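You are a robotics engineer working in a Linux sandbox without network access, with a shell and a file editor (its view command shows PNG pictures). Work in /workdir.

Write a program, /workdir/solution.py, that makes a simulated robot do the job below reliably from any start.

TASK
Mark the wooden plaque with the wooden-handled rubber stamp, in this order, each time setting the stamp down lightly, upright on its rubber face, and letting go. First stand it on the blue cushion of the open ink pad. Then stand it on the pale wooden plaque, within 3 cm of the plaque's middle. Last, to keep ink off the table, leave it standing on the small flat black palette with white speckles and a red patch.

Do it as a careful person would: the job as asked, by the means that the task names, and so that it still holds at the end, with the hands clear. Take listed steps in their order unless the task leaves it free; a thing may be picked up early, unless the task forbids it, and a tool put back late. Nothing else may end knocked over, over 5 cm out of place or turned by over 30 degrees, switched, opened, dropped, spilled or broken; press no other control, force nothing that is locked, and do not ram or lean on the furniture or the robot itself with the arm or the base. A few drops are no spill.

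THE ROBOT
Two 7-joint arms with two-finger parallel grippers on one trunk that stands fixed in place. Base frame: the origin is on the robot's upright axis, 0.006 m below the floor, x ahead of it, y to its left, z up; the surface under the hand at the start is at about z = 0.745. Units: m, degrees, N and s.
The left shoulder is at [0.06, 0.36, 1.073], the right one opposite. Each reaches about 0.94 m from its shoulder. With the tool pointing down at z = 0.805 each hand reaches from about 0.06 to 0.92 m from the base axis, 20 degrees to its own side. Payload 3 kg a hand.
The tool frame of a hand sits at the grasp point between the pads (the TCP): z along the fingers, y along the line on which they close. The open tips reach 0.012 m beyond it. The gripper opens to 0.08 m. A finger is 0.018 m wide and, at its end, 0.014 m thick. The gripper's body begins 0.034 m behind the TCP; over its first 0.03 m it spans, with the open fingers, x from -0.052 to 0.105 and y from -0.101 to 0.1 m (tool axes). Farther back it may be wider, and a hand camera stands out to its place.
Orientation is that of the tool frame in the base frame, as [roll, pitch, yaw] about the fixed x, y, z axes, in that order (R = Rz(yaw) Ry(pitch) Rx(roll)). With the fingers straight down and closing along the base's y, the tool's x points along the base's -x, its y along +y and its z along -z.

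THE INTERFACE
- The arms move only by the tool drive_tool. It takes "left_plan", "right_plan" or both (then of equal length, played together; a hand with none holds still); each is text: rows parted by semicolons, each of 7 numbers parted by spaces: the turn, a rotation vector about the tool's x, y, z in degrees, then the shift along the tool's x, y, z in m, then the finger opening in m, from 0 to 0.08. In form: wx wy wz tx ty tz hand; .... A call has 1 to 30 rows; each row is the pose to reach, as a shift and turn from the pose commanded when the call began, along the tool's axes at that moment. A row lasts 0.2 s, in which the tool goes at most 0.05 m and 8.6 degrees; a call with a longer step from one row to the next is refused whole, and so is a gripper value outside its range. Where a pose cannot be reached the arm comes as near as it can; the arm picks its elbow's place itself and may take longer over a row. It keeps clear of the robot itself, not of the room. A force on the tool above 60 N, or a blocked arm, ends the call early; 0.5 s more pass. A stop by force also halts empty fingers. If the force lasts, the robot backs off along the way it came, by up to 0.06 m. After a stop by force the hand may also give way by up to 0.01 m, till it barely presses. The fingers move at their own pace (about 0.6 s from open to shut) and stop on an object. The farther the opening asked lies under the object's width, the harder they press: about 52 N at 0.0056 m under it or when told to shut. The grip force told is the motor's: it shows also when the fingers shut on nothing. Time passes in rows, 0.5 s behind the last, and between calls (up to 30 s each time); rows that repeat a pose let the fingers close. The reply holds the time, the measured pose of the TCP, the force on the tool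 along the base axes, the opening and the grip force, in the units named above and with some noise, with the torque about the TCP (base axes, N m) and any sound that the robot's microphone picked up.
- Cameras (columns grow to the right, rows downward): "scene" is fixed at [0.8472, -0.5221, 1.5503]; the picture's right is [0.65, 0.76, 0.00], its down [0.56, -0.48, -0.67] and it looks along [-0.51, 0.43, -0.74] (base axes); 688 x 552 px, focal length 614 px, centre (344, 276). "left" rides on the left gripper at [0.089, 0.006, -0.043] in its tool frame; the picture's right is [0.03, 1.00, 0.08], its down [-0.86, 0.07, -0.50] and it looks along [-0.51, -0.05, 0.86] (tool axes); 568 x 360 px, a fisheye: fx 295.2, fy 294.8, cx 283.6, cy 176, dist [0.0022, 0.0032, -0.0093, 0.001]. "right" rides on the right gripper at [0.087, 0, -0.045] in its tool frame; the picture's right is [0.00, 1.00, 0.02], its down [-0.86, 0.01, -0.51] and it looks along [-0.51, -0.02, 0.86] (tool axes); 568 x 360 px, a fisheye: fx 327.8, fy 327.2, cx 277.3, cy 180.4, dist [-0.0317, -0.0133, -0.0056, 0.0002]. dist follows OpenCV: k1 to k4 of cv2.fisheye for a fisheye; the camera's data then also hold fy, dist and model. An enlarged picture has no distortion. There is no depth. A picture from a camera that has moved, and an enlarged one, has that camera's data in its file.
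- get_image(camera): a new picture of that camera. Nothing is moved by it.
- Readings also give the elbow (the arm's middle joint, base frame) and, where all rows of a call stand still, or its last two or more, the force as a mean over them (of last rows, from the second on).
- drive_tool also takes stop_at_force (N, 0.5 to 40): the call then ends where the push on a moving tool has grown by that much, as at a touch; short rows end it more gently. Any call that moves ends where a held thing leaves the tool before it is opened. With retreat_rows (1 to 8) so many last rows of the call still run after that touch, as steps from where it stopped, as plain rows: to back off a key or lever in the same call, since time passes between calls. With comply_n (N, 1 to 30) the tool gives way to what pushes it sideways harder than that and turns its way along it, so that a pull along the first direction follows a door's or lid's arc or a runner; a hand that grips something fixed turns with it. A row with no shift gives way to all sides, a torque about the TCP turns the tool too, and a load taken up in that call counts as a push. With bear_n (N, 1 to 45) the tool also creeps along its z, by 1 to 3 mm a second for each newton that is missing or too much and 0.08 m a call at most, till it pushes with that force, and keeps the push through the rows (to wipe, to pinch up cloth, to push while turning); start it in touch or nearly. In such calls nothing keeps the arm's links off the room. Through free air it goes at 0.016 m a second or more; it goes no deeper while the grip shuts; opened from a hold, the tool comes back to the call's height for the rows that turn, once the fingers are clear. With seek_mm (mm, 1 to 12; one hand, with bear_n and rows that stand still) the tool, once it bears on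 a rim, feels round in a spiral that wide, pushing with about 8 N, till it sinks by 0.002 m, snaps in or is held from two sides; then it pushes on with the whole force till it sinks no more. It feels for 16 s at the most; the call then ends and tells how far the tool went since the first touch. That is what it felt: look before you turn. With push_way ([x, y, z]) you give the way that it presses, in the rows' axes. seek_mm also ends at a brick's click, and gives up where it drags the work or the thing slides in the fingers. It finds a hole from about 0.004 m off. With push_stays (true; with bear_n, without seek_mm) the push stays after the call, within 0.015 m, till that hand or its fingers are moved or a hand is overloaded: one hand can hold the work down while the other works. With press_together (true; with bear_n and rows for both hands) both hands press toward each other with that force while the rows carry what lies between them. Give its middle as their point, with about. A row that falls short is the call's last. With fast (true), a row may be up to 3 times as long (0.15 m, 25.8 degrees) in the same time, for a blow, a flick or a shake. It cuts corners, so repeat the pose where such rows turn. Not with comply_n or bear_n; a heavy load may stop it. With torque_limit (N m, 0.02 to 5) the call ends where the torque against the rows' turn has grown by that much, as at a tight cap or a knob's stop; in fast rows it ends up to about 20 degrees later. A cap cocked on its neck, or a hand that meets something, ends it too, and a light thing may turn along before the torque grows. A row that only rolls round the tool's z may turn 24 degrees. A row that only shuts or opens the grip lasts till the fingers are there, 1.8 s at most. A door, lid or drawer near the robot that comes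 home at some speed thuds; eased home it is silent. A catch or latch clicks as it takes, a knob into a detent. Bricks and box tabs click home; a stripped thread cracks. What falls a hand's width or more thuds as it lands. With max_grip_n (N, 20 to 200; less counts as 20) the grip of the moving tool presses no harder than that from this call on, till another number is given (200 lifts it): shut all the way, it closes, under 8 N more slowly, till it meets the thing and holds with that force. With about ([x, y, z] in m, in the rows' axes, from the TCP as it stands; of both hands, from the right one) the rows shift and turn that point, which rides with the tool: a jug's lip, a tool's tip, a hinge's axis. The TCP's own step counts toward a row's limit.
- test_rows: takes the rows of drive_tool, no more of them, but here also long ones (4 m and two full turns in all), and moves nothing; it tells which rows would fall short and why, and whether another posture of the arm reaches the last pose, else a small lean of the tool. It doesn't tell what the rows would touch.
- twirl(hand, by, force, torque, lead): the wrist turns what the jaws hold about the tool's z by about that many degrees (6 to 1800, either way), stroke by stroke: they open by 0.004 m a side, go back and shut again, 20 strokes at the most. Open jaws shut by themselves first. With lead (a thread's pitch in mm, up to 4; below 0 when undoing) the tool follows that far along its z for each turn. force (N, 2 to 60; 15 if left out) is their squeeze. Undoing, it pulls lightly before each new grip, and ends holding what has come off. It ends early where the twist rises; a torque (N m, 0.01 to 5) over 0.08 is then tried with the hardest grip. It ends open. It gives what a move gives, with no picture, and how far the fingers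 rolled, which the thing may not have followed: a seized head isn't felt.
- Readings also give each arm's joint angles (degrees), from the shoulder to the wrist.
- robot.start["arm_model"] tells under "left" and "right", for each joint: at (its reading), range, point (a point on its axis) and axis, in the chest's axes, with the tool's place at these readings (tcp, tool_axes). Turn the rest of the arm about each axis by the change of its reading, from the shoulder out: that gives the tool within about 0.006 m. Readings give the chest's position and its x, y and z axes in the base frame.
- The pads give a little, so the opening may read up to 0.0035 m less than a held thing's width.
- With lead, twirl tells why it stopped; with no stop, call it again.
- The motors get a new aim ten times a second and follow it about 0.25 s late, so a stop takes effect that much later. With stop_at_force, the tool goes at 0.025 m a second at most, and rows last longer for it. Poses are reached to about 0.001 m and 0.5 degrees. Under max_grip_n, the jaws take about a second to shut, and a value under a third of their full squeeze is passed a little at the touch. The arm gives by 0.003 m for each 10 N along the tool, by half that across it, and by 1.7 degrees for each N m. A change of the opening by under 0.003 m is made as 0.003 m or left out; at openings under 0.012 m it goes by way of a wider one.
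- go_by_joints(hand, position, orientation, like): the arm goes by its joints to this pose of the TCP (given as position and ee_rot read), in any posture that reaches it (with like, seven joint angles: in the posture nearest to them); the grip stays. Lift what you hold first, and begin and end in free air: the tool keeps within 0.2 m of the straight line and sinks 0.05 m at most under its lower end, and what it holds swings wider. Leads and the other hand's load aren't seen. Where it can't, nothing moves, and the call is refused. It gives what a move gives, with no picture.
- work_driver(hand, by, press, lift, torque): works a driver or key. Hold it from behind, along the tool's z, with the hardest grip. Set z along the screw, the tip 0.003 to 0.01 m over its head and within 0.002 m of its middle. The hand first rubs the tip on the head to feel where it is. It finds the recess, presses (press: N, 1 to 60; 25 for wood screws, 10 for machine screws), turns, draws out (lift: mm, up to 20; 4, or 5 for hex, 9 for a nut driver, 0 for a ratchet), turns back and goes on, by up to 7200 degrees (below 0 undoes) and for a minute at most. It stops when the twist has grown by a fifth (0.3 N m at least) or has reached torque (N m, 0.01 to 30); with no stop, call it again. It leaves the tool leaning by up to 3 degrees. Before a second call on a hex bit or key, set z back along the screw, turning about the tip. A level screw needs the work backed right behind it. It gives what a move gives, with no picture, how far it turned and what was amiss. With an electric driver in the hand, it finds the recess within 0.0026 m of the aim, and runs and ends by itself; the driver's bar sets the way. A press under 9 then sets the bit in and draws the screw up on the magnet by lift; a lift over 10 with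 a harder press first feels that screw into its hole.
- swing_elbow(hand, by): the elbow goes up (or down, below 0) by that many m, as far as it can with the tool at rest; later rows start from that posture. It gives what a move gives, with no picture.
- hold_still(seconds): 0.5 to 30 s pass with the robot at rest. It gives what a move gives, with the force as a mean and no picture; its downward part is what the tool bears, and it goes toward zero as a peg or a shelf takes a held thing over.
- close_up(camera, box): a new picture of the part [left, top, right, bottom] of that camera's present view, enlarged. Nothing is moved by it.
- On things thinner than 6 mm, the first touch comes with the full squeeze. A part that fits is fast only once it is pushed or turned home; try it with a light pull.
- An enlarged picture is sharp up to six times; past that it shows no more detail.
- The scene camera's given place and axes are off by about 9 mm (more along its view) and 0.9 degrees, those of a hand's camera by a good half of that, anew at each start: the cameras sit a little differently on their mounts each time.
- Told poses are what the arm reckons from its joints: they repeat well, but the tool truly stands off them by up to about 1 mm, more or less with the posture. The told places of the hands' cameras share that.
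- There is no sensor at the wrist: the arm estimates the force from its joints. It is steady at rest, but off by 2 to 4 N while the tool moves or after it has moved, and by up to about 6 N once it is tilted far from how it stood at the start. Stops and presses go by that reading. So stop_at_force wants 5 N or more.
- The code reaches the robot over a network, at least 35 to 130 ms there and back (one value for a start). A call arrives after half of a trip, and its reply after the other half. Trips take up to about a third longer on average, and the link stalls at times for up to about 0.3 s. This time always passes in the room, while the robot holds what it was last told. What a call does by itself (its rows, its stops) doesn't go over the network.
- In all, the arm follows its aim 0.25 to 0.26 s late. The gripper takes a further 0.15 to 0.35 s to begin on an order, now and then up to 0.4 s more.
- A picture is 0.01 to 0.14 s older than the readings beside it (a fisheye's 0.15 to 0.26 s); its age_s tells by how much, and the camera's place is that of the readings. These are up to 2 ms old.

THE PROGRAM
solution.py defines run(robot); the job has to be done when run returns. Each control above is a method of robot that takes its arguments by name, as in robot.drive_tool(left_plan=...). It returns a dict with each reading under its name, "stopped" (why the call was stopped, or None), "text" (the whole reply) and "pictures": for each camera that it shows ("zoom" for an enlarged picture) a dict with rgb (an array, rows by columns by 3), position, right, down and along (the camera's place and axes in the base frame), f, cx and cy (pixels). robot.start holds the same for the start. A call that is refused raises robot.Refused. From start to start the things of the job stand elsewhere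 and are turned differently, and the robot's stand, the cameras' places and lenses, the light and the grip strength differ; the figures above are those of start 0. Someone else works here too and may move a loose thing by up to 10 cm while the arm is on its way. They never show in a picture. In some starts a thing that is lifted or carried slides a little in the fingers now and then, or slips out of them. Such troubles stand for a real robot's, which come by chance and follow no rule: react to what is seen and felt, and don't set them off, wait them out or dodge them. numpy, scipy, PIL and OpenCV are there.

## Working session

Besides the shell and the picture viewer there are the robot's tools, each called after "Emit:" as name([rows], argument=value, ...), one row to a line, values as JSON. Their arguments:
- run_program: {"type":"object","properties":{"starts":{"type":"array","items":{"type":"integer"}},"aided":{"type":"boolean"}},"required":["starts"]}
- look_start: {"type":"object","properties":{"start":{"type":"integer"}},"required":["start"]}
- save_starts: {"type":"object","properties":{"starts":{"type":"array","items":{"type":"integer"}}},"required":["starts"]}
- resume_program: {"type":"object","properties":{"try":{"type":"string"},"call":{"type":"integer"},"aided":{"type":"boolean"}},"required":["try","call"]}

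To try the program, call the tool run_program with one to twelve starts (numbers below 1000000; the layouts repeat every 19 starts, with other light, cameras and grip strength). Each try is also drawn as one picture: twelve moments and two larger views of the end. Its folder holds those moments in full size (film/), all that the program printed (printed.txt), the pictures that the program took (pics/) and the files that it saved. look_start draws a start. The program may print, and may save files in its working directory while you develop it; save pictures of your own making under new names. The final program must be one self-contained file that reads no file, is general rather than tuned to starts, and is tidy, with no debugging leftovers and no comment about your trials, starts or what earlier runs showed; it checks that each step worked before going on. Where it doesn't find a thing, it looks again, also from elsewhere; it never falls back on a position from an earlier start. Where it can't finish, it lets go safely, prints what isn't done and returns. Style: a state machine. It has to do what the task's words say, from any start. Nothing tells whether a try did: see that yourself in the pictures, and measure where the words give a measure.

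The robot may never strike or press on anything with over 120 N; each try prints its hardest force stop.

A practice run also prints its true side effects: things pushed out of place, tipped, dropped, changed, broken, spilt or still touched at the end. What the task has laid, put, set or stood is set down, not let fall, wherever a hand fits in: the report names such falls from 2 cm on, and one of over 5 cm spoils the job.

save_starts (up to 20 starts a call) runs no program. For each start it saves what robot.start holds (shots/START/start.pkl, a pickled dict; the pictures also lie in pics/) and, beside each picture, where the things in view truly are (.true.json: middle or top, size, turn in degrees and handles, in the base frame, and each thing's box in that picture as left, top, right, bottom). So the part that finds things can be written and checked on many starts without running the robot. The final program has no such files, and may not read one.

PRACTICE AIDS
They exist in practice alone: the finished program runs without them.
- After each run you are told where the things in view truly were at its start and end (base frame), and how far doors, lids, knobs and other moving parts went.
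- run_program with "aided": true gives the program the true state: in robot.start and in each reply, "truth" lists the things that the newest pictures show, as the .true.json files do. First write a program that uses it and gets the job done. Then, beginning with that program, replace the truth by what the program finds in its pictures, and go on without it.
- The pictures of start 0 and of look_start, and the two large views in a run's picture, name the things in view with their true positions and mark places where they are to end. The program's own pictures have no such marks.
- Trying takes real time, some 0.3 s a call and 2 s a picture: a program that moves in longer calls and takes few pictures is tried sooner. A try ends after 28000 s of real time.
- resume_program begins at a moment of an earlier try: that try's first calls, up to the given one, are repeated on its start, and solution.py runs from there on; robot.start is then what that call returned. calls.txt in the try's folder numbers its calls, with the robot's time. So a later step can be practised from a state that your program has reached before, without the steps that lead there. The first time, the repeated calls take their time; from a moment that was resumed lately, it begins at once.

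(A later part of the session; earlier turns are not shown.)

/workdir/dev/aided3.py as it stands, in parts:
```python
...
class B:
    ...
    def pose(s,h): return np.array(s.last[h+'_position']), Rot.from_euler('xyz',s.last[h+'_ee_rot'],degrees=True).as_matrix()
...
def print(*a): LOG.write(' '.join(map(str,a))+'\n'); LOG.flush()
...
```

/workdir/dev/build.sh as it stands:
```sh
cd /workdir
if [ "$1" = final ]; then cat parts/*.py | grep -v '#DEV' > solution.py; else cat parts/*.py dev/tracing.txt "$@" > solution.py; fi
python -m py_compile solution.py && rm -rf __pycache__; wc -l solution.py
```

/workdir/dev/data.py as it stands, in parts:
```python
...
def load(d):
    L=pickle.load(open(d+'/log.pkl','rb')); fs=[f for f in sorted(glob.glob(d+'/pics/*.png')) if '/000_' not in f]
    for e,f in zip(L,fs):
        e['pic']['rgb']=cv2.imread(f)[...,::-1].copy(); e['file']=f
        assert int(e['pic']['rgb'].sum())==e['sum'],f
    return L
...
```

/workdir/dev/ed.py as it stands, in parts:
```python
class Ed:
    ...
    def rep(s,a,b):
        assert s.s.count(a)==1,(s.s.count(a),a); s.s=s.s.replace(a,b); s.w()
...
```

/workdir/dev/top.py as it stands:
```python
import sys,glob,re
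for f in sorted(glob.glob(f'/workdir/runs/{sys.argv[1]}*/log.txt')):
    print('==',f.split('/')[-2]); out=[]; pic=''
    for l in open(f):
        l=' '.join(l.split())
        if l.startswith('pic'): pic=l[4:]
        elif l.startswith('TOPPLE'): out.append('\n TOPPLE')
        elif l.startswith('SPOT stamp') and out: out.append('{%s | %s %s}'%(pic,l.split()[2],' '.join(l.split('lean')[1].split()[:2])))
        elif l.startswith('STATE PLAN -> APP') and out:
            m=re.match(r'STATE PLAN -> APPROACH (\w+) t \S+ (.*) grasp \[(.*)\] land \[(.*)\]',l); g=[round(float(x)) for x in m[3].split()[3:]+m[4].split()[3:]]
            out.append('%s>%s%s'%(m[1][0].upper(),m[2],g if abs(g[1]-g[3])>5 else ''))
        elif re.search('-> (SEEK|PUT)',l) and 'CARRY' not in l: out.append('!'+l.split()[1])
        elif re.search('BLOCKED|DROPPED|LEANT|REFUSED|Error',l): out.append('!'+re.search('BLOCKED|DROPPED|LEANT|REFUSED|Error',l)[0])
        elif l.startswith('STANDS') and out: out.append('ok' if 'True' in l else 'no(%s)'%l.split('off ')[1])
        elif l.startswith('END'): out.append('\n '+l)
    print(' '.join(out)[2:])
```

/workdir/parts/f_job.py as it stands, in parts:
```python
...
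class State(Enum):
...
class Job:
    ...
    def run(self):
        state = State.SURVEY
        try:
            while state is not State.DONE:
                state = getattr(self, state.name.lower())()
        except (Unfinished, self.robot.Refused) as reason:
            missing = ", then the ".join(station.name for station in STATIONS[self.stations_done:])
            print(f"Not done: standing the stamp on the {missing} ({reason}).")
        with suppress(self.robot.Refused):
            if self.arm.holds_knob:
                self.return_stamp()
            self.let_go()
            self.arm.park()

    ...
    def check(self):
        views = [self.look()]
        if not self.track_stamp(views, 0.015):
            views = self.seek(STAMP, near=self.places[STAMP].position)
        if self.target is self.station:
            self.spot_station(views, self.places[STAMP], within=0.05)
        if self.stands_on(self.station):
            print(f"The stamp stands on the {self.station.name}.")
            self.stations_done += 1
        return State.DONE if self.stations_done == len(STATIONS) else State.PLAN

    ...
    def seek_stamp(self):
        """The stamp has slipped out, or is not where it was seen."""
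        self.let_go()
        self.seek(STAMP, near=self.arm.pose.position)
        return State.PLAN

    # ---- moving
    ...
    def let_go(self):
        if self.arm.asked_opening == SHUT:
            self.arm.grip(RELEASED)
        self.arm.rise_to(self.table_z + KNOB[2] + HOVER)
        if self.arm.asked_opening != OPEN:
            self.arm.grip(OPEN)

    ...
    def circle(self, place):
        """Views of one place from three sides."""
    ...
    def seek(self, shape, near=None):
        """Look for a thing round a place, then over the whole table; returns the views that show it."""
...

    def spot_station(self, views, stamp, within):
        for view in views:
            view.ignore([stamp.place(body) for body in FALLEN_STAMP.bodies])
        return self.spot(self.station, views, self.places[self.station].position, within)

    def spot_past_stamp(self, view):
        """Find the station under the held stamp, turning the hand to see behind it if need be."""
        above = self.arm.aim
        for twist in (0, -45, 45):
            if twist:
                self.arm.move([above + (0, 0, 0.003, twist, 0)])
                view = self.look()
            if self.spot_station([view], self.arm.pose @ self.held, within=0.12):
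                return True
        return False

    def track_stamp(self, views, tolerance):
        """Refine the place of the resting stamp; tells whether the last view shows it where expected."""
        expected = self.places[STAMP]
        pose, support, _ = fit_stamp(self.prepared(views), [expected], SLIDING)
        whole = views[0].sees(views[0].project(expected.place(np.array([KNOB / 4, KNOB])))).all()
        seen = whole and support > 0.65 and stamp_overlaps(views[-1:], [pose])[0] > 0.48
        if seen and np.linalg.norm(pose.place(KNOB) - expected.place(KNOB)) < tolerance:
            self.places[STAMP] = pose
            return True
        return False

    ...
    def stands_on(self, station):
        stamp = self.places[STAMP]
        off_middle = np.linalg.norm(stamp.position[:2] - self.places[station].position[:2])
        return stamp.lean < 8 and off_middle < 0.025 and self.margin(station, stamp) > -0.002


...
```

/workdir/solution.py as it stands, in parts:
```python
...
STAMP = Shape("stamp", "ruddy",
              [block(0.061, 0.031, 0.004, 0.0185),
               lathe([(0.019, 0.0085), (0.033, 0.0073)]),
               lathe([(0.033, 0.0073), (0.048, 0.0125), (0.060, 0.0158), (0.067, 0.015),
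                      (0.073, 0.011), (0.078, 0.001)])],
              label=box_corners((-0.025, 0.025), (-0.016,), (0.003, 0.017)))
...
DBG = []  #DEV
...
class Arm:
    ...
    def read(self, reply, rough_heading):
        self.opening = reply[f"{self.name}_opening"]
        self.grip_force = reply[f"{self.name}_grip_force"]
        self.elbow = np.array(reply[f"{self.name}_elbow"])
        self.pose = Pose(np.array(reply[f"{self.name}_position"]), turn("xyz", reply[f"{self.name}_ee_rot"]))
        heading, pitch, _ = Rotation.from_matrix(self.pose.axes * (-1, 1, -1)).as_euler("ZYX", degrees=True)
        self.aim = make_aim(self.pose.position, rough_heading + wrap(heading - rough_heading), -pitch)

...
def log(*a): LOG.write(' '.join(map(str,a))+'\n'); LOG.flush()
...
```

```bash
cd /workdir && grep -n -A32 "STALE plaque" runs/019_start164/log.txt | cut -c1-210 | sed 's/  */ /g'; echo; grep -B6 -A16 DROPPED runs/019_start157/log.txt | cut -c1-190| sed 's/  */ /g'
```

```text
82:STALE plaque [-0.07 0.003 0. ]
83-STATE PLAN -> APPROACH left t 108.5 plaque grasp [ 0.66 0.343 0.795 -41.63 0. ] land [ 0.473 -0.316 0.797 -46.207 -0. ]
84- move left ARRIVED [ 0.66 0.343 0.905 -41.63 0. ] err [-0.2 -0. 0.1 0.1 -0.2] op 0.0798 F [0.3, 0.9, -0.6] {} q [-12.9, 21.9, 15.1, 115.9, -8.5, 43.2, -34.1] 
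85- pic 19 [0.66, 0.343, 0.785] -85.0 0
86- TRACK True [0.66 0.343 0.746] yaw -84 lean 0 0.86/0.97
87-STATE APPROACH -> GRASP left t 110.6
88- move left ARRIVED [ 0.66 0.343 0.795 -41.63 0. ] err [-0.3 -0.2 0.1 -0.4 0.2] op 0.0798 F [0.0, 2.3, 0.1] {'step': 0.005, 'touch': 10} q [-10.6, 34.5, 11.8, 115.3, -12.5, 31.3, -32.1] 
89- pic 20 [0.66, 0.343, 0.785] -85.0 0
90- TRACK True [0.659 0.343 0.746] yaw -84 lean 0 0.84/0.94
91-STATE GRASP -> CARRY left t 118.5 op 0.0278
92- swing left [0.2801, 0.263, 1.2951] -> [0.2799, 0.2637, 1.295] tcp [-0.1 0.2 -0.2] dt 0.9
93- swing left [0.275, 0.177, 1.2369] -> [0.254, 0.1579, 1.2409] tcp [-0.3 -0.3 0.3] dt 1.1
94- move left ARRIVED [ 0.473 -0.316 0.826 -46.207 0. ] err [-0.6 -0.2 -1. 0. -0.4] op 0.0298 F [-0.4, 1.6, -1.5] {'step': 0.025} q [55.2, 67.0, 7.0, 48.4, -7.1, 65.3, 14.9] 
95-STATE CARRY -> LINE_UP left t 129.2
96- pic 21 [0.472, -0.316, 0.799] -91.0 1
97- HELD [ 0.47 -0.313 0.76 ] yaw -90 lean 3 0.80/0.91 used [ 0.472 -0.316 0.776] yaw -90 lean 1
98- SPOT plaque True 1 [ 0.553 -0.332 0.732] yaw 97 lean 0 0.36/0.98
99-STATE LINE_UP -> PUT_BACK left t 129.2 land [ 0.473 -0.316 0.797 -46.207 -0. ]
100- move left DROPPED [ 0.659 0.343 0.826 -42. 0.2 ] err [-136.2 -480.2 0.2 -3.4 -0.2] op 0.0 F [-1.5, 1.4, 0.7] {'step': 0.025} q [41.0, 41.2, 6.9, 96.0, -6.5, 43.2, 5.5] ['stopped in row 1
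101- move left ARRIVED [ 0.523 -0.137 0.903 -45.3 0. ] err [ 0.1 0.2 0.4 0. -0. ] op 0.0595 F [-1.1, 2.4, -0.4] {'step': 0.02} q [40.2, 33.6, 7.8, 96.2, -5.6, 50.6, 5.0] 
102- move left ARRIVED [0.53 0.36 1.073 0. 0. ] err [ 0.9 0. 0.9 -0.1 -0.2] op 0.0796 F [0.3, 1.0, -0.9] {} q [12.4, -13.3, -11.7, 132.7, -3.4, 60.6, 2.6] 
103- byjoints left [0.0, -13.3, 0.1, 133.0, -0.3, 60.4, 0.1] None
104- move left ARRIVED [0.36 0.36 1.113 0. 0. ] err [ 0.3 -0.2 -0.8 -0.1 0.1] op 0.0796 F [-0.5, 1.8, -0.8] {} q [0.0, -48.0, -0.1, 154.1, 0.1, 73.9, -0.2] 
105- move right ARRIVED [ 0.553 -0.332 0.932 3.232 0. ] err [ 0.1 -0.3 0. 0.1 -0.2] op 0.08 F [0.9, -2.6, -0.8] {} q [-11.0, 3.2, 14.2, 137.6, -1.5, 39.5, 1.0] 
106- pic 22 [0.511, -0.136, 0.771] -110.0 0
107- move right ARRIVED [ 0.553 -0.332 0.932 -46.768 0. ] err [-0.6 -0. -0.3 0.2 -0.1] op 0.08 F [1.4, -2.4, -0.1] {} q [-9.1, 2.9, 12.2, 138.1, -0.6, 38.9, 50.2] 
108- pic 23 [0.511, -0.136, 0.771] -110.0 0
109- move right ARRIVED [ 0.553 -0.332 0.932 53.232 0. ] err [-0.7 -0.2 0.1 -0.4 0.1] op 0.08 F [0.5, -1.4, -0.7] {} q [-11.2, 2.9, 14.4, 138.1, -1.3, 38.8, -48.7] 
110- pic 24 [0.511, -0.136, 0.771] -110.0 0
111- SPOT plaque True 3 [ 0.551 -0.332 0.732] yaw 97 lean 0 0.98/1.00
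112- move right ARRIVED [ 0.523 -0.137 0.932 25.728 0. ] err [-0.2 0.1 -0.3 0.2 -0. ] op 0.08 F [1.2, -2.0, -0.3] {} q [2.8, 6.5, 22.9, 133.8, -3.7, 40.3, 2.5] 
113- pic 25 [0.511, -0.136, 0.771] -110.0 0
114- move right ARRIVED [ 0.523 -0.137 0.932 -24.272 0. ] err [-0.2 -0.2 -0.2 -0.1 0.1] op 0.08 F [1.5, -0.8, 0.1] {} q [6.4, 6.3, 19.3, 133.9, -3.2, 40.1, 52.5] 

 TRACK True [ 0.619 -0.05 0.736] yaw -100 lean 0 0.78/0.91
STATE APPROACH -> GRASP left t 82.2
 move left ARRIVED [ 0.619 -0.05 0.785 -26.152 0. ] err [0.2 0.6 0. 0.1 0.1] op 0.08 F [-1.4, -0.8, 0.4] {'step': 0.005, 'touch': 10} q [40.1, 47.7, -4.5, 91.0, 5.1, 41.4, 7.1] 
 pic 15 [0.618, -0.05, 0.774] -101.0 0
 TRACK True [ 0.618 -0.049 0.736] yaw -99 lean 0 0.75/0.93
STATE GRASP -> CARRY left t 89.9 op 0.0285
 move left DROPPED [ 0.565 0.254 0.83 -23.019 0. ] err [ 25.8 -146.7 0.1 -1.3 -0.2] op 0.0 F [-3.2, -1.2, 0.2] {'step': 0.025} q [33.3, 28.2, -7.7, 118.8, 6.6, 33.5, -3.3]
STATE CARRY -> SEEK_STAMP left t 92.8
 move left ARRIVED [ 0.591 0.107 0.907 -24.4 -0.1 ] err [ 0.2 0.7 -0.3 0. -0.1] op 0.0597 F [-0.7, -0.7, -2.2] {'step': 0.02} q [33.8, 19.4, -8.6, 118.8, 4.2, 42.3, -1.8] 
 move left ARRIVED [ 0.591 0.108 0.936 -25.414 0. ] err [-0.3 0.2 -0.3 0. -0.1] op 0.0798 F [-1.6, -0.4, -1.9] {} q [33.8, 16.5, -8.7, 118.2, 3.4, 45.7, -2.3] 
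 pic 16 [0.579, 0.083, 0.774] -95.0 0
 move left ARRIVED [ 0.591 0.108 0.936 -75.414 0. ] err [ 0.2 -0.4 -0.2 0. -0. ] op 0.0798 F [-1.0, -1.3, -1.2] {} q [27.1, 16.3, -1.7, 118.2, 0.5, 45.4, -50.3] 
 pic 17 [0.579, 0.083, 0.774] -95.0 0
 move left ARRIVED [ 0.591 0.108 0.936 24.586 0. ] err [ 0.4 -0.1 0.1 -0.3 -0.2] op 0.0798 F [-0.6, -1.1, -0.6] {} q [40.2, 17.0, -15.3, 117.9, 6.2, 46.2, 45.5] 
 pic 18 [0.579, 0.083, 0.774] -95.0 0
 SPOT stamp True 3 [0.58 0.083 0.736] yaw -95 lean 0 0.87/0.97 0.87/0.98 0.87/0.97
STATE SEEK_STAMP -> PLAN left t 106.0
STATE PLAN -> APPROACH left t 106.0 ink pad grasp [ 0.58 0.083 0.785 -17.988 0. ] land [ 0.565 0.254 0.799 -19.539 -0. ]
 move left ARRIVED [ 0.58 0.083 0.895 -17.988 0. ] err [-0.6 0.3 -0.1 -0.1 0.1] op 0.0798 F [-0.8, -0.3, 0.8] {} q [35.2, 20.6, -7.4, 119.0, 4.2, 40.5, 7.0] 
 pic 19 [0.579, 0.083, 0.774] -95.0 0
 TRACK True [0.58 0.083 0.736] yaw -94 lean 0 0.86/0.94
STATE APPROACH -> GRASP left t 111.6
 move left ARRIVED [ 0.58 0.083 0.785 -17.988 0. ] err [ 0.5 0.1 -0.3 -0.1 0.1] op 0.0798 F [-1.2, -0.4, 2.1] {'step': 0.005, 'touch': 10} q [33.4, 34.1, -5.1, 117.4, 6.2, 28.7,
```

```bash
cd /workdir && sh dev/build.sh dev/topple.txt
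```

```text
1274 solution.py
```

Emit:
run_program(starts=[88,90,85,79,84], aided=true)

```text
start 88: the program ran to its end; ended at 428 s after 244 calls; force stops 0; side effects: none; picture: runs/020_start88/film.png
truly, at the start (base frame, m): rubber stamp middle [0.616, -0.093, 0.771], turned -86.0 degrees; ink pad top [0.659, 0.343, 0.746], turned 95.0 degrees; wooden plaque middle [0.551, -0.332, 0.74], turned -83.0 degrees; black paint palette middle [0.773, 0.014, 0.737], turned 80.0 degrees; paint pot middle [0.733, -0.201, 0.752], turned -32.0 degrees; ink pad middle [0.623, 0.34, 0.74], turned 95.0 degrees; foiled card token middle [0.703, 0.2, 0.734], turned -50.0 degrees; yellow bowl middle [0.79, -0.348, 0.753], turned -110.0 degrees; paint brush middle [0.856, -0.231, 0.738], turned 13.0 degrees; bottle cap middle [0.888, -0.447, 0.906], turned -48.0 degrees; bead jar middle [0.904, -0.288, 0.78], turned -55.0 degrees; index card middle [0.743, -0.496, 0.733], its own corners [[0.7, -0.436, 0.733], [0.711, -0.563, 0.733], [0.787, -0.556, 0.733], [0.776, -0.429, 0.733]], 100% lying open; water bottle middle [0.888, -0.447, 0.821], turned -48.0 degrees; water jar middle [0.921, -0.135, 0.775], turned -132.0 degrees; embosser lever middle [0.862, 0.329, 0.875], turned to -65.0 degrees (shut -65.0, open 0.0); glue stick cap middle [0.887, -0.513, 0.808], turned -124.0 degrees
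truly, at the end (base frame, m): rubber stamp middle [0.766, 0.012, 0.781], turned -11.0 degrees; ink pad top [0.659, 0.343, 0.746], turned 95.0 degrees; wooden plaque middle [0.551, -0.332, 0.74], turned -83.0 degrees; black paint palette middle [0.773, 0.014, 0.737], turned 80.0 degrees
truly, parts that move: embosser lever turns from -65 (shut) to 0 (open) degrees: -65 at the start, -65 to -65 on the way, -65 at the end; desk fan speed dial turns from 0 (shut) to 120 (open) degrees: 0 at the start, 0 to 0 on the way, 0 at the end; kitchen scale tare button slides from 0 (shut) to 2 (open) mm: -0 at the start, -0 to -0 on the way, -0 at the end; desk fan vanes turns from 0 (shut) to 180 (open) degrees: 0 at the start, 0 to 0 on the way, 0 at the end
The stamp stands on the ink pad.
The stamp stands on the plaque.
The stamp stands on the palette.

start 90: the program ran to its end; ended at 502 s after 285 calls; force stops 0; side effects: none; picture: runs/020_start90/film.png
truly, at the start (base frame, m): rubber stamp middle [0.6, 0.052, 0.775], turned -68.0 degrees; ink pad top [0.522, 0.416, 0.75], turned 122.0 degrees; wooden plaque middle [0.439, -0.192, 0.744], turned 97.0 degrees; black paint palette middle [0.671, 0.215, 0.741], turned -150.0 degrees; bottle cap middle [0.844, -0.234, 0.91], turned -135.0 degrees; yellow bowl middle [0.728, -0.135, 0.755], turned -41.0 degrees; ink pad middle [0.491, 0.396, 0.744], turned 122.0 degrees; paint brush middle [0.7, -0.026, 0.741], turned 15.0 degrees; water bottle middle [0.844, -0.234, 0.825], turned -135.0 degrees; paint pot middle [0.695, 0.041, 0.756], turned -73.0 degrees; foiled card token middle [0.662, 0.437, 0.738], turned -140.0 degrees; embosser lever middle [0.779, 0.498, 0.879], turned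 to -65.0 degrees (shut -65.0, open 0.0); index card middle [0.716, -0.333, 0.736], its own corners [[0.668, -0.276, 0.736], [0.688, -0.402, 0.736], [0.763, -0.39, 0.736], [0.744, -0.264, 0.736]], 100% lying open; bead jar middle [0.856, -0.108, 0.784], turned -78.0 degrees; water jar middle [0.826, 0.087, 0.779], turned -35.0 degrees; crayon stub middle [0.918, -0.172, 0.74], turned -75.0 degrees
truly, at the end (base frame, m): rubber stamp middle [0.671, 0.215, 0.785], turned -44.0 degrees; ink pad top [0.522, 0.416, 0.75], turned 122.0 degrees; wooden plaque middle [0.435, -0.195, 0.744], turned 98.0 degrees; black paint palette middle [0.671, 0.215, 0.741], turned -150.0 degrees; ink pad middle [0.491, 0.396, 0.744], turned 122.0 degrees
truly, parts that move: embosser lever turns from -65 (shut) to 0 (open) degrees: -65 at the start, -65 to -65 on the way, -65 at the end; glue gun trigger slides from 0 (shut) to 12 (open) mm: -0 at the start, -0 to -0 on the way, -0 at the end; desk fan vanes turns from 0 (shut) to 180 (open) degrees: 0 at the start, 0 to 0 on the way, 0 at the end; desk fan speed dial turns from 0 (shut) to 120 (open) degrees: 0 at the start, 0 to 0 on the way, 0 at the end
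The stamp stands on the ink pad.
The stamp stands on the plaque.
The stamp stands on the palette.

start 85: the program ran to its end; ended at 400 s after 219 calls; force stops 0; side effects: none; picture: runs/020_start85/film.png
truly, at the start (base frame, m): rubber stamp middle [0.318, 0.214, 0.775], turned -76.0 degrees; ink pad top [0.387, 0.372, 0.75], turned -84.0 degrees; wooden plaque middle [0.419, -0.052, 0.744], turned 26.0 degrees; black paint palette middle [0.61, 0.092, 0.74], turned -146.0 degrees; embosser lever middle [0.696, 0.459, 0.879], turned to -65.0 degrees (shut -65.0, open 0.0); ink pad middle [0.423, 0.376, 0.744], turned -84.0 degrees; foiled card token middle [0.574, 0.4, 0.738], turned -109.0 degrees; paint pot middle [0.657, -0.022, 0.756], turned -64.0 degrees; paint brush middle [0.686, -0.101, 0.741], turned -9.0 degrees; yellow bowl middle [0.618, -0.2, 0.756], turned -83.0 degrees; water jar middle [0.777, -0.021, 0.778], turned -48.0 degrees; foiled card token middle [0.651, 0.333, 0.738], turned -107.0 degrees; varnish pot middle [0.748, 0.384, 0.758], turned -137.0 degrees; bead jar middle [0.783, -0.227, 0.783], turned -86.0 degrees; desk fan vanes middle [0.902, 0.161, 1.001], turned to 0.0 degrees (shut 0.0, open 180.0); crayon stub middle [0.85, -0.211, 0.74], turned -76.0 degrees
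truly, at the end (base frame, m): rubber stamp middle [0.606, 0.087, 0.784], turned -38.0 degrees; ink pad top [0.387, 0.371, 0.75], turned -84.0 degrees; wooden plaque middle [0.419, -0.052, 0.744], turned 26.0 degrees; black paint palette middle [0.61, 0.092, 0.74], turned -146.0 degrees; ink pad middle [0.423, 0.375, 0.744], turned -84.0 degrees; embosser lever middle [0.696, 0.459, 0.879], turned to -65.0 degrees (shut -65.0, open 0.0); foiled card token middle [0.574, 0.4, 0.738], turned -109.0 degrees
truly, parts that move: embosser lever turns from -65 (shut) to 0 (open) degrees: -65 at the start, -65 to -65 on the way, -65 at the end; desk fan vanes turns from 0 (shut) to 180 (open) degrees: 0 at the start, 0 to 0 on the way, 0 at the end; glue gun trigger slides from 0 (shut) to 12 (open) mm: -0 at the start, -0 to -0 on the way, -0 at the end; desk fan speed dial turns from 0 (shut) to 120 (open) degrees: 0 at the start, 0 to 0 on the way, 0 at the end
The stamp stands on the ink pad.
The stamp stands on the plaque.
The stamp stands on the palette.

start 79: the program ran to its end; ended at 503 s after 276 calls; force stops 0; side effects: none; picture: runs/020_start79/film.png
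truly, at the start (base frame, m): rubber stamp middle [0.45, -0.064, 0.77], turned -113.0 degrees; ink pad top [0.629, 0.163, 0.745], turned 113.0 degrees; wooden plaque middle [0.537, -0.162, 0.739], turned -140.0 degrees; black paint palette middle [0.719, -0.026, 0.736], turned -69.0 degrees; paint brush middle [0.689, -0.24, 0.737], turned -9.0 degrees; paint pot middle [0.714, -0.179, 0.751], turned -118.0 degrees; yellow bowl middle [0.691, -0.391, 0.751], turned -63.0 degrees; ink pad middle [0.595, 0.149, 0.739], turned 113.0 degrees; bead jar middle [0.818, -0.361, 0.779], turned -55.0 degrees; water jar middle [0.848, -0.221, 0.774], turned -63.0 degrees; bottle cap middle [0.813, -0.553, 0.905], turned -45.0 degrees; foiled card token middle [0.742, 0.142, 0.733], turned -74.0 degrees; kitchen scale tare button middle [0.903, -0.391, 0.751], slid to -0.0 (shut 0.0, open 0.002); crayon stub middle [0.868, -0.437, 0.735], turned -36.0 degrees; water bottle middle [0.813, -0.553, 0.82], turned -45.0 degrees; index card middle [0.62, -0.545, 0.732], its own corners [[0.586, -0.479, 0.732], [0.578, -0.606, 0.732], [0.654, -0.611, 0.732], [0.661, -0.484, 0.732]], 100% lying open
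truly, at the end (base frame, m): rubber stamp middle [0.719, -0.027, 0.78], turned 9.0 degrees; ink pad top [0.628, 0.162, 0.746], turned 113.0 degrees; wooden plaque middle [0.537, -0.162, 0.739], turned -140.0 degrees; black paint palette middle [0.719, -0.026, 0.736], turned -69.0 degrees
truly, parts that move: kitchen scale tare button slides from 0 (shut) to 2 (open) mm: -0 at the start, -0 to -0 on the way, -0 at the end; embosser lever turns from -65 (shut) to 0 (open) degrees: -65 at the start, -65 to -65 on the way, -65 at the end; glue gun trigger slides from 0 (shut) to 12 (open) mm: -0 at the start, -0 to -0 on the way, -0 at the end; desk fan vanes turns from 0 (shut) to 180 (open) degrees: 0 at the start, 0 to 0 on the way, 0 at the end; desk fan speed dial turns from 0 (shut) to 120 (open) degrees: 0 at the start, 0 to 0 on the way, 0 at the end
The stamp stands on the ink pad.
The stamp stands on the plaque.
The stamp stands on the palette.

start 84: the program ran to its end; ended at 389 s after 223 calls; force stops 0; side effects: none; picture: runs/020_start84/film.png
truly, at the start (base frame, m): rubber stamp middle [0.337, 0.059, 0.77], turned -80.0 degrees; ink pad top [0.498, 0.168, 0.745], turned 42.0 degrees; wooden plaque middle [0.32, -0.145, 0.739], turned -167.0 degrees; black paint palette middle [0.613, -0.042, 0.736], turned 17.0 degrees; embosser lever middle [0.762, 0.248, 0.874], turned to -65.0 degrees (shut -65.0, open 0.0); ink pad middle [0.474, 0.194, 0.739], turned 42.0 degrees; paint pot middle [0.536, -0.18, 0.751], turned -51.0 degrees; paint brush middle [0.649, -0.301, 0.736], turned 6.0 degrees; water jar middle [0.752, -0.215, 0.774], turned -125.0 degrees; foiled card token middle [0.635, 0.118, 0.733], turned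 -49.0 degrees; foiled card token middle [0.733, 0.176, 0.733], turned -93.0 degrees; bead jar middle [0.682, -0.39, 0.779], turned -110.0 degrees; yellow bowl middle [0.504, -0.39, 0.751], turned -125.0 degrees; desk fan vanes middle [0.893, -0.09, 0.996], turned to 0.0 degrees (shut 0.0, open 180.0); bottle cap middle [0.707, -0.559, 0.905], turned -74.0 degrees; crayon stub middle [0.747, -0.438, 0.735], turned -97.0 degrees
truly, at the end (base frame, m): rubber stamp middle [0.612, -0.042, 0.779], turned -55.0 degrees; ink pad top [0.498, 0.168, 0.745], turned 42.0 degrees; wooden plaque middle [0.321, -0.146, 0.739], turned -167.0 degrees; black paint palette middle [0.636, -0.035, 0.736], turned 34.0 degrees; yellow bowl middle [0.504, -0.39, 0.751], turned -125.0 degrees; index card middle [0.517, -0.548, 0.731], its own corners [[0.483, -0.482, 0.731], [0.475, -0.609, 0.731], [0.551, -0.614, 0.731], [0.559, -0.487, 0.731]], 100% lying open; ink pad middle [0.474, 0.194, 0.739], turned 42.0 degrees; bottle cap middle [0.707, -0.559, 0.905], turned -74.0 degrees; glue stick cap middle [0.63, -0.62, 0.809], turned -104.0 degrees
truly, parts that move: embosser lever turns from -65 (shut) to 0 (open) degrees: -65 at the start, -65 to -65 on the way, -65 at the end; desk fan vanes turns from 0 (shut) to 180 (open) degrees: 0 at the start, 0 to 0 on the way, 0 at the end; glue gun trigger slides from 0 (shut) to 12 (open) mm: -0 at the start, -0 to -0 on the way, -0 at the end; desk fan speed dial turns from 0 (shut) to 120 (open) degrees: 0 at the start, 0 to 0 on the way, 0 at the end
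The stamp stands on the ink pad.
The stamp stands on the plaque.
The stamp stands on the palette.
```

```bash
cd /workdir && python dev/top.py 020; grep -c -E "ELBOW" runs/020*/log.txt; sh dev/build.sh final
```

```text
== 020_start79
TOPPLE {14 [0.59, 0.077, 0.749] -146.0 94 | False 0 0.45/0.49} {24 [0.59, 0.077, 0.749] -146.0 94 | True 92 0.82/0.95} L>table[-56, -40, -89, 52] {30 [0.572, 0.015, 0.77] -180.0 0 | True 0 0.91/0.97} no(157.9 margin -112.9) R>ink pad ok L>plaque 
 TOPPLE {39 [0.548, -0.033, 0.747] 75.0 89 | True 87 0.74/0.88} R>plaque[-15, 24, 100, -63] !GRASP {44 [0.548, -0.033, 0.747] 75.0 89 | True 88 0.76/0.86} R>plaque[-14, 25, 100, -64] ok L>palette 
 TOPPLE {52 [0.572, -0.14, 0.786] -41.0 0 | True 0 0.81/0.93} L>palette ok 
 END done 3 transfers 8 t 502.7 elbows [0.549, -0.404]
== 020_start84
TOPPLE {14 [0.387, 0.119, 0.754] 67.0 108 | True 107 0.74/0.90} R>table[66, -40, -6, 52] {20 [0.382, 0.074, 0.77] 172.0 0 | True 0 0.62/0.98} no(148.7 margin -129.8) L>ink pad ok L>plaque 
 TOPPLE {29 [0.365, -0.059, 0.77] 34.0 0 | True 0 0.86/0.99} L>plaque ok L>palette 
 TOPPLE {38 [0.51, -0.05, 0.747] 23.0 89 | True 89 0.74/0.93} L>palette[-66, 25, -144, -64] !GRASP {43 [0.51, -0.05, 0.747] 23.0 89 | True 90 0.74/0.95} L>palette[-66, 25, -145, -65] !GRASP {48 [0.51, -0.05, 0.747] 23.0 89 | True 89 0.74/0.95} L>palette[-67, 25, -145, -65] ok 
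 END done 3 transfers 9 t 388.8 elbows [0.429, -0.4362]
== 020_start85
TOPPLE {14 [0.328, 0.248, 0.751] -22.0 89 | True 87 0.84/0.97} L>table[-112, -49, -90, 39] {20 [0.346, 0.214, 0.775] 0.0 0 | True 0 0.86/0.99} no(161.9 margin -119.9) L>ink pad ok L>plaque 
 TOPPLE {29 [0.39, 0.078, 0.751] 72.0 89 | True 88 0.75/0.95} L>plaque[-18, 25, -88, -64] {35 [0.419, -0.048, 0.791] 1.0 0 | True 0 0.83/0.99} ok R>palette 
 TOPPLE {40 [0.469, -0.003, 0.759] -25.0 109 | True 106 0.71/0.85} L>palette[-115, 25, -128, -74] {46 [0.606, 0.087, 0.784] -38.0 0 | True 0 0.82/0.98} ok 
 END done 3 transfers 7 t 400.1 elbows [0.4631, -0.392]
== 020_start88
TOPPLE {14 [0.635, 0.119, 0.748] -49.0 89 | True 87 0.72/0.95} L>table[-139, 24, -93, -63] !APPROACH {18 [0.635, 0.119, 0.748] -49.0 89 | True 87 0.72/0.93} L>table[-139, 24, -89, -63] !GRASP {23 [0.635, 0.119, 0.748] -49.0 89 | True 87 0.73/0.94} L>table[-139, 24, -90, -62] no(243.8 margin -203.6) L>ink pad ok L>plaque 
 TOPPLE {35 [0.594, -0.029, 0.748] 9.0 89 | True 89 0.86/0.96} L>plaque[-81, -40, 1, 49] !GRASP {40 [0.675, -0.049, 0.748] 9.0 89 | True 90 0.78/0.98} R>plaque[-81, -50, -43, 40] ok R>palette 
 TOPPLE {48 [0.683, -0.216, 0.771] -84.0 0 | True 0 0.65/0.91} R>palette ok 
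 END done 3 transfers 10 t 428.1 elbows [0.4281, -0.4391]
== 020_start90
TOPPLE {14 [0.598, 0.273, 0.752] -180.0 89 | True 87 0.76/0.92} L>table[-90, -48, -60, 39] {20 [0.498, 0.241, 0.775] -150.0 0 | True 0 0.88/0.96} no(173.7 margin -113.8) L>ink pad ok L>plaque 
 TOPPLE {29 [0.549, 0.199, 0.752] -61.0 89 | True 85 0.72/0.85} L>plaque[30, -38, -1, 47] !GRASP {34 [0.471, 0.239, 0.752] -61.0 89 | False 85 0.76/0.75} {44 [0.471, 0.239, 0.752] -61.0 89 | True 85 0.69/0.76} L>plaque[29, -38, -1, 47] !DROPPED {49 [0.449, 0.168, 0.752] -59.0 89 | True 90 0.82/0.93} R>plaque[30, 25, 143, -65] ok L>palette 
 TOPPLE {57 [0.526, -0.089, 0.752] 40.0 89 | True 89 0.68/0.78} L>palette[-51, 25, -132, -64] ok 
 END done 3 transfers 9 t 502.2 elbows [0.5389, -0.403]
runs/020_start79/log.txt:3
runs/020_start84/log.txt:0
runs/020_start85/log.txt:1
runs/020_start88/log.txt:0
runs/020_start90/log.txt:4
1205 solution.py
```

```bash
cd /workdir && c(){ sed 's/  */ /g; s/ F \[[^]]*\]//; s/ err \[[^]]*\]//' | cut -c1-${1:-175}; }; tail -48 runs/020_start84/log.txt | sed 's/  */ /g' | grep -v "{} q" | cut -c1-200; echo; grep -B3 -A2 ELBOW runs/020_start79/log.txt | c; echo;  grep -B3 -A2 ELBOW runs/020_start90/log.txt | c
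```

```text
 pic 43 [0.51, -0.05, 0.747] 23.0 89
 SPOT stamp True 3 [ 0.526 -0.087 0.745] yaw 24 lean 90 0.74/0.95 0.74/0.94 0.66/0.88
STATE SEEK_STAMP -> PLAN left t 312.9
STATE PLAN -> APPROACH left t 312.9 palette grasp [ 0.501 -0.031 0.749 -66.431 25. ] land [ 0.609 -0.044 0.802 -144.772 -65.244]
 pic 44 [0.51, -0.05, 0.747] 23.0 89
 TRACK True [ 0.526 -0.087 0.745] yaw 24 lean 90 0.77/0.67
STATE APPROACH -> GRASP left t 318.9
 move left ARRIVED [ 0.502 -0.031 0.749 -66.431 25. ] err [ 0.2 -0.6 -0.2 -0.1 0.3] op 0.0418 F [-1.8, -0.2, 0.3] {'step': 0.005, 'touch': 10} q [17.3, 42.9, 25.9, 126.1, 25.1, -8.4, -58.5] 
 pic 45 [0.51, -0.05, 0.747] 23.0 89
 TRACK False [ 0.526 -0.087 0.745] yaw 24 lean 90 0.74/0.65
STATE GRASP -> SEEK_STAMP left t 326.5 op 0.0418
 move left ARRIVED [ 0.502 -0.032 0.902 -66.5 25.3 ] err [-1.2 -0.5 -0. -0.2 -0.1] op 0.0418 F [-1.8, -1.3, -1.1] {'step': 0.02} q [22.9, 17.4, 20.4, 132.6, 28.9, 9.2, -53.1] 
 pic 46 [0.51, -0.05, 0.747] 23.0 89
 pic 47 [0.51, -0.05, 0.747] 23.0 89
 pic 48 [0.51, -0.05, 0.747] 23.0 89
 SPOT stamp True 3 [ 0.526 -0.087 0.745] yaw 23 lean 89 0.74/0.95 0.74/0.95 0.66/0.91
STATE SEEK_STAMP -> PLAN left t 339.9
STATE PLAN -> APPROACH left t 339.9 palette grasp [ 0.501 -0.031 0.749 -66.533 24.827] land [ 0.61 -0.043 0.802 -145.015 -64.55 ]
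 swing left [0.25, 0.2808, 1.327] -> [0.2221, 0.2448, 1.3319] tcp [ 0. -0.5 0.4] dt 1.4
 pic 49 [0.51, -0.05, 0.747] 23.0 89
 TRACK True [ 0.526 -0.087 0.745] yaw 24 lean 89 0.77/0.68
STATE APPROACH -> GRASP left t 347.1
 move left ARRIVED [ 0.501 -0.031 0.749 -66.533 24.827] err [-0.2 0.3 0.1 0.2 -0. ] op 0.0418 F [-1.3, -0.8, -0.6] {'step': 0.005, 'touch': 10} q [19.7, 42.4, 25.9, 124.4, 40.1, -7.6, -71.1] 
 pic 50 [0.51, -0.05, 0.747] 23.0 89
 TRACK True [ 0.526 -0.087 0.745] yaw 24 lean 89 0.75/0.67
STATE GRASP -> CARRY left t 356.4 op 0.0299
 move left ARRIVED [ 0.61 -0.043 0.837 -145.015 -64.55 ] err [-0.8 -0.6 -0.3 -0.7 -0. ] op 0.0299 F [3.1, -0.1, 1.0] {'step': 0.025} q [74.7, 51.3, -31.6, 96.8, -56.1, 51.5, -49.0] 
STATE CARRY -> SET_DOWN left t 362.8
 move left ARRIVED [ 0.61 -0.043 0.837 -145.015 -64.55 ] err [ 0.4 0.8 -0.1 0.4 0.1] op 0.0299 F [3.3, 0.3, 0.8] {'step': 0.01} q [74.7, 51.2, -31.7, 97.1, -56.3, 51.0, -48.4] 
 move left ARRIVED [ 0.61 -0.043 0.809 -145.015 -64.55 ] err [-0. 0.3 0.3 0.4 0.1] op 0.0299 F [3.5, -0.3, -0.1] {'step': 0.002, 'touch': 7} q [73.8, 54.6, -30.9, 95.2, -56.1, 50.4, -46.7] 
 move left TOUCHED [ 0.61 -0.043 0.794 -144.6 -64.5 ] err [ 0.3 -0.4 6.7 -0.7 -0.1] op 0.0299 F [2.9, 0.4, 0.8] {'step': 0.0006, 'touch': 5} q [73.3, 56.0, -30.3, 93.9, -55.6, 51.0, -46.9] 
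 move left ARRIVED [ 0.61 -0.044 0.902 -145.3 -64.6 ] err [-0.3 0.2 -0.2 0.5 0.1] op 0.0597 F [2.9, 0.3, 0.8] {'step': 0.02} q [75.4, 43.1, -32.1, 100.0, -57.7, 53.8, -52.4] 
STATE SET_DOWN -> CHECK left t 377.1
 pic 51 [0.612, -0.042, 0.779] -55.0 0
 TRACK True [ 0.611 -0.043 0.741] yaw -55 lean 0 0.64/1.00
 SPOT palette True 1 [ 0.635 -0.036 0.731] yaw 124 lean 0 0.57/1.00 0.56/0.35 0.29/0.00
 STANDS palette True off 25.0 margin -1.2
STATE CHECK -> DONE left t 377.1
 swing left [0.071, 0.429, 1.392] -> [0.07, 0.3991, 1.3971] tcp [0.3 0. 0.1] dt 1.3
 byjoints left [0.6, -13.3, -0.4, 133.2, -0.4, 60.0, 0.5] None
END done 3 transfers 9 t 388.8 elbows [0.429, -0.4362]

 TRACK True [0.567 0.111 0.75 ] yaw -146 lean 92 0.72/0.97
STATE GRASP -> CARRY left t 166.7 op 0.03
 swing left [0.287, 0.2838, 1.295] -> [0.2709, 0.255, 1.2991] tcp [ 0. -0.4 -0.1] dt 1.2
 ELBOW [0.3451, 0.4591, 1.1991] [0.5715, 0.0144, 0.836]
 swing left [0.3451, 0.4591, 1.1991] -> [0.2899, 0.2989, 1.297] tcp [-0.7 -0.7 0.2] dt 2.3
 move left ARRIVED [ 0.571 0.014 0.836 -89.008 51.684] op 0.03 {'step': 0.025} q [7.7, 32.8, 20.8, 117.9, 81.9, 35.0, -137.9] 
--
 pic 39 [0.548, -0.033, 0.747] 75.0 89
 SPOT stamp True 3 [ 0.586 -0.043 0.745] yaw 75 lean 87 0.74/0.88 0.55/0.63 0.52/0.53
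STATE SEEK_STAMP -> PLAN left t 302.5
 ELBOW [0.0729, 0.4471, 1.387] [0.5302, 0.3596, 1.0737]
 swing left [0.0729, 0.4471, 1.387] -> [0.0712, 0.429, 1.392] tcp [ 0.2 0.2 -0.2] dt 1.1
 move left ARRIVED [0.53 0.36 1.073 0. 0. ] op 0.0796 {} q [45.8, -18.3, -42.9, 132.6, -14.4, 61.7, 11.5] ['left hand out of reach, approached as far as the arm can: row 1']
--
 move left ARRIVED [ 0.561 -0.146 0.812 35.12 40.087] op 0.0263 {} q [88.7, 63.1, -46.4, 87.4, 0.7, 44.4, 96.2] 
TOPPLE [ 0.56 -0.146 0.813 35.6 40.1 ]
 move left ARRIVED [ 0.56 -0.146 0.901 35.6 40.1 ] op 0.0603 {'step': 0.02} q [91.5, 54.5, -50.0, 89.8, -1.9, 49.5, 93.1] 
 ELBOW [0.093, 0.549, 1.3369] [0.529, 0.3594, 1.0735]
 swing left [0.093, 0.549, 1.3369] -> [0.0699, 0.4241, 1.3931] tcp [ 0.1 -0.7 -0.3] dt 1.8
 move left ARRIVED [0.53 0.36 1.073 0. 0. ] op 0.08 {} q [43.5, -17.7, -40.8, 132.7, -12.9, 61.7, 10.5] ['left hand out of reach, approached as far as the arm can: row 1']

 pic 16 [0.598, 0.273, 0.752] -180.0 89
 TRACK True [0.598 0.314 0.75 ] yaw -179 lean 87 0.65/0.91
STATE GRASP -> CARRY left t 116.3 op 0.0295
 ELBOW [0.2221, 0.5389, 1.293] [0.4973, 0.2438, 0.8433]
 swing left [0.2221, 0.5389, 1.293] -> [0.203, 0.3711, 1.367] tcp [-0.3 -0.5 -0.4] dt 2.7
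 move left ARRIVED [ 0.497 0.243 0.843 -60.141 38.595] op 0.0295 {'step': 0.025} q [-25.5, 12.9, 38.3, 146.6, 98.1, 20.6, -143.9] ['left hand out of reach, approached as far a
--
 SPOT stamp True 3 [0.515 0.18 0.749] yaw -60 lean 85 0.72/0.85
STATE SEEK_STAMP -> PLAN left t 222.2
STATE PLAN -> APPROACH left t 222.2 plaque grasp [ 0.567 0.21 0.755 29.976 -37.778] land [ 0.438 -0.191 0.814 -0.675 47.223]
 ELBOW [0.3039, 0.4669, 1.262] [0.5677, 0.2094, 0.8649]
 swing left [0.3039, 0.4669, 1.262] -> [0.2989, 0.419, 1.2871] tcp [-0.2 -0.3 0.1] dt 1.2
 move left ARRIVED [ 0.567 0.21 0.865 29.976 -37.778] op 0.0799 {} q [154.3, -36.8, -141.9, 108.4, 3.2, 70.6, 40.3] ['left hand out of reach, approached as far as the arm can:
 pic 30 [0.549, 0.199, 0.752] -61.0 89
 TRACK True [0.513 0.179 0.749] yaw -61 lean 85 0.71/0.96
STATE APPROACH -> GRASP left t 226.3
 ELBOW [0.3411, 0.48, 1.1881] [0.5664, 0.2095, 0.7549]
 move left ARRIVED [ 0.566 0.209 0.755 29.976 -37.778] op 0.041 {'step': 0.005, 'touch': 10} q [145.3, -59.0, -132.4, 104.9, -19.5, 64.1, 51.4] 
 pic 31 [0.471, 0.239, 0.752] -61.0 89
 TRACK False [0.513 0.179 0.749] yaw -61 lean 85 0.00/0.51
STATE GRASP -> SEEK_STAMP left t 234.7 op 0.041
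 ELBOW [0.2909, 0.4809, 1.2701] [0.5653, 0.2085, 0.9078]
 swing left [0.2909, 0.4809, 1.2701] -> [0.277, 0.3859, 1.316] tcp [ 0.1 -0.3 0.4] dt 1.5
 move left ARRIVED [ 0.566 0.209 0.908 30.1 -38. ] op 0.041 {'step': 0.02} q [162.8, -28.7, -151.2, 108.2, 11.3, 75.7, 36.4] ['left hand out of reach, approached as far as the
```

```bash
cd /workdir && python - <<'E'
import pickle
L=pickle.load(open('runs/020_start84/log.pkl','rb'))
prev=None
for i,p in enumerate(L['pics']):
    t=p['T'].get('black paint palette'); v=t and (t['centre'],t['yaw'])
    if v!=prev: print(i,v,p['tool'][0].round(3))
    prev=v
E
grep -n -B7 -A3 "TOPPLE" runs/020_start84/log.txt | tail -12 | sed 's/  */ /g' | cut -c1-220
```

```text
0 ([0.613, -0.042, 0.736], 17.0) [0.459 0.22  0.99 ]
36 ([0.636, -0.035, 0.736], 34.0) [ 0.549 -0.064  0.932]
--
166- move left ARRIVED [ 0.321 -0.147 0.796 -82.737 0. ] err [-0.6 0.1 -0.4 -0.1 0.1] op 0.08 F [0.0, 0.2, 0.9] {'step': 0.005, 'touch': 10} q [81.2, 31.7, -17.3, 121.6, 18.7, 29.0, -32.9] 
167- pic 35 [0.321, -0.148, 0.786] 18.0 0
168- TRACK True [ 0.321 -0.146 0.747] yaw 19 lean 0 0.81/0.95
169-STATE GRASP -> CARRY left t 261.8 op 0.0275
170- move left ARRIVED [ 0.549 -0.064 0.825 -26.869 0.022] err [-0.4 -0.4 -0.3 0.2 0.2] op 0.0273 F [0.2, 0.0, 0.1] {'step': 0.025} q [69.0, 41.4, -30.3, 103.5, 28.9, 42.9, -3.4] 
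171- swing left [0.339, 0.3089, 1.2341] -> [0.2657, 0.2119, 1.2788] tcp [-0.1 -0.5 0.3] dt 2.0
172- move left ARRIVED [ 0.549 -0.064 0.813 -70.561 40.022] err [ 0.7 -0.8 0.6 0.2 0.2] op 0.0273 F [-2.8, -1.5, -1.8] {} q [31.7, 36.5, 12.4, 110.8, 98.9, 12.4, -126.3] ['left hand out of reach, approached as far as the
173:TOPPLE [ 0.55 -0.063 0.814 -70.4 40.2 ]
174- move left ARRIVED [ 0.55 -0.063 0.902 -70.4 40.2 ] err [ 0.4 -0.1 0.2 0. 0. ] op 0.0603 F [-2.8, -0.6, -2.2] {'step': 0.02} q [32.6, 24.5, 11.1, 117.8, 81.5, 14.0, -105.9] 
175- move left ARRIVED [ 0.55 -0.063 0.931 -40.806 0. ] err [-0.9 -0.6 0.2 0.1 -0.1] op 0.08 F [0.6, 0.1, -0.6] {} q [66.7, 29.0, -28.7, 103.6, 16.8, 51.8, -10.3] 
176- pic 36 [0.51, -0.05, 0.747] 23.0 89
```

```bash
cd /workdir && echo "check-spot failures:"; for r in 011 016 017 019 020; do cat runs/${r}_*/log.txt | grep -B1 STANDS | grep SPOT | awk '{print ($3=="False"||$4=="False")?"F":"T"}' | sort | uniq -c | tr '\n' ' '; echo; done
echo "track values:"; cat runs/0{11,16,17,19,20}_*/log.txt | grep "TRACK False" | awk '{print $NF}' | sort | tr '\n' ' '; echo
python - <<'E'
import sys; sys.path.insert(0,'dev')
from ed import Ed
e=Ed('f_job.py')
e.rep('''        if self.target is self.station:
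            self.spot_station(views, self.places[STAMP], within=0.05)
''','''        stamp = self.places[STAMP]
        if self.target is self.station and not self.spot_station(views, stamp, within=0.05):
            self.spot_station(self.circle(stamp.position), stamp)
''')
e.rep('''        """The stamp has slipped out, or is not where it was seen."""
        self.let_go()
        self.seek(STAMP, near=self.arm.pose.position)
        return State.PLAN
''','''        """The stamp has slipped out, or is not where it was seen. A fall may have shifted the station too."""
        self.let_go()
        views = self.seek(STAMP, near=self.arm.pose.position)
        if self.has_fallen:
            self.spot_station(views, self.places[STAMP], within=0.05)
        return State.PLAN
''')
e.rep("def spot_station(self, views, stamp, within):\n","def spot_station(self, views, stamp, within=0.12):\n        \"\"\"Find the station near its last place, leaving out what the stamp hides.\"\"\"\n")
e.rep("self.arm.pose @ self.held, within=0.12)","self.arm.pose @ self.held)")
e.rep("whole and support > 0.65 and","whole and support > 0.6 and")
e.rep("except (Unfinished, self.robot.Refused) as reason:","except (Unfinished, self.robot.Refused, ValueError, cv2.error) as reason:")
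E
cat dev/ed.py; sh dev/build.sh final; awk 'length>120{print FILENAME":"FNR": "length}' solution.py; grep -n -A6 "def check" solution.py | head -12
python - <<'E'
import ast,re,collections
src=open('/workdir/solution.py').read(); t=ast.parse(src)
words=collections.Counter(re.findall(r'\w+',src))
names=set()
for n in ast.walk(t):
    if isinstance(n,(ast.FunctionDef,ast.ClassDef)): names.add(n.name)
    elif isinstance(n,ast.Name) and isinstance(n.ctx,ast.Store): names.add(n.id)
    elif isinstance(n,ast.Attribute) and isinstance(n.ctx,ast.Store): names.add(n.attr)
    elif isinstance(n,ast.alias): names.add(n.asname or n.name)
    elif isinstance(n,ast.arg): names.add(n.arg)
print('once:',[n for n in names if words[n]<2])
print('triple blanks at',[src[:m.start()].count('\n') for m in re.finditer(r'\n{4,}',src)])
print(re.findall(r'(?i).*(?:trial|debug|DBG|earlier|start \d).*',src))
from scipy.spatial import KDTree; import numpy as np
print(KDTree(np.empty((0,2))).query(np.zeros((2,3,2)))[0])
E
```

```text
check-spot failures:
     12 T 
     36 T 
      1 F      15 T 
     15 T 
      1 F      18 T 
track values:
0.00/0.00 0.00/0.00 0.00/0.51 0.00/0.55 0.01/0.63 0.22/0.18 0.22/0.72 0.39/0.30 0.52/0.63 0.69/0.00 0.74/0.64 0.74/0.65 0.74/1.00 0.77/0.93 0.77/0.97 0.77/1.00 0.79/0.62 0.80/0.63 0.80/0.65 0.80/0.90 0.81/0.91 0.83/0.89 0.84/0.97 0.87/0.96 
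class Ed:
    def __init__(s,f): s.f='/workdir/parts/'+f; s.s=open(s.f).read()
    def rep(s,a,b):
        assert s.s.count(a)==1,(s.s.count(a),a); s.s=s.s.replace(a,b); s.w()
    def sec(s,a,b,new):
        i=s.s.index(a); j=s.s.index(b,i+1) if b else len(s.s); s.s=s.s[:i]+new+s.s[j:]; s.w()
    def w(s): open(s.f,'w').write(s.s)
1209 solution.py
solution.py:452: 121
1015:    def check(self):
1016-        views = [self.look()]
1017-        if not self.track_stamp(views, 0.015):
1018-            views = self.seek(STAMP, near=self.places[STAMP].position)
1019-        stamp = self.places[STAMP]
1020-        if self.target is self.station and not self.spot_station(views, stamp, within=0.05):
1021-            self.spot_station(self.circle(stamp.position), stamp)
once: ['approach', 'set_down', 'put_back', 'line_up', 'seek_stamp', 'local_rays', '__matmul__', 'check', 'survey']
triple blanks at []
[]
[[inf inf inf]
 [inf inf inf]]
```

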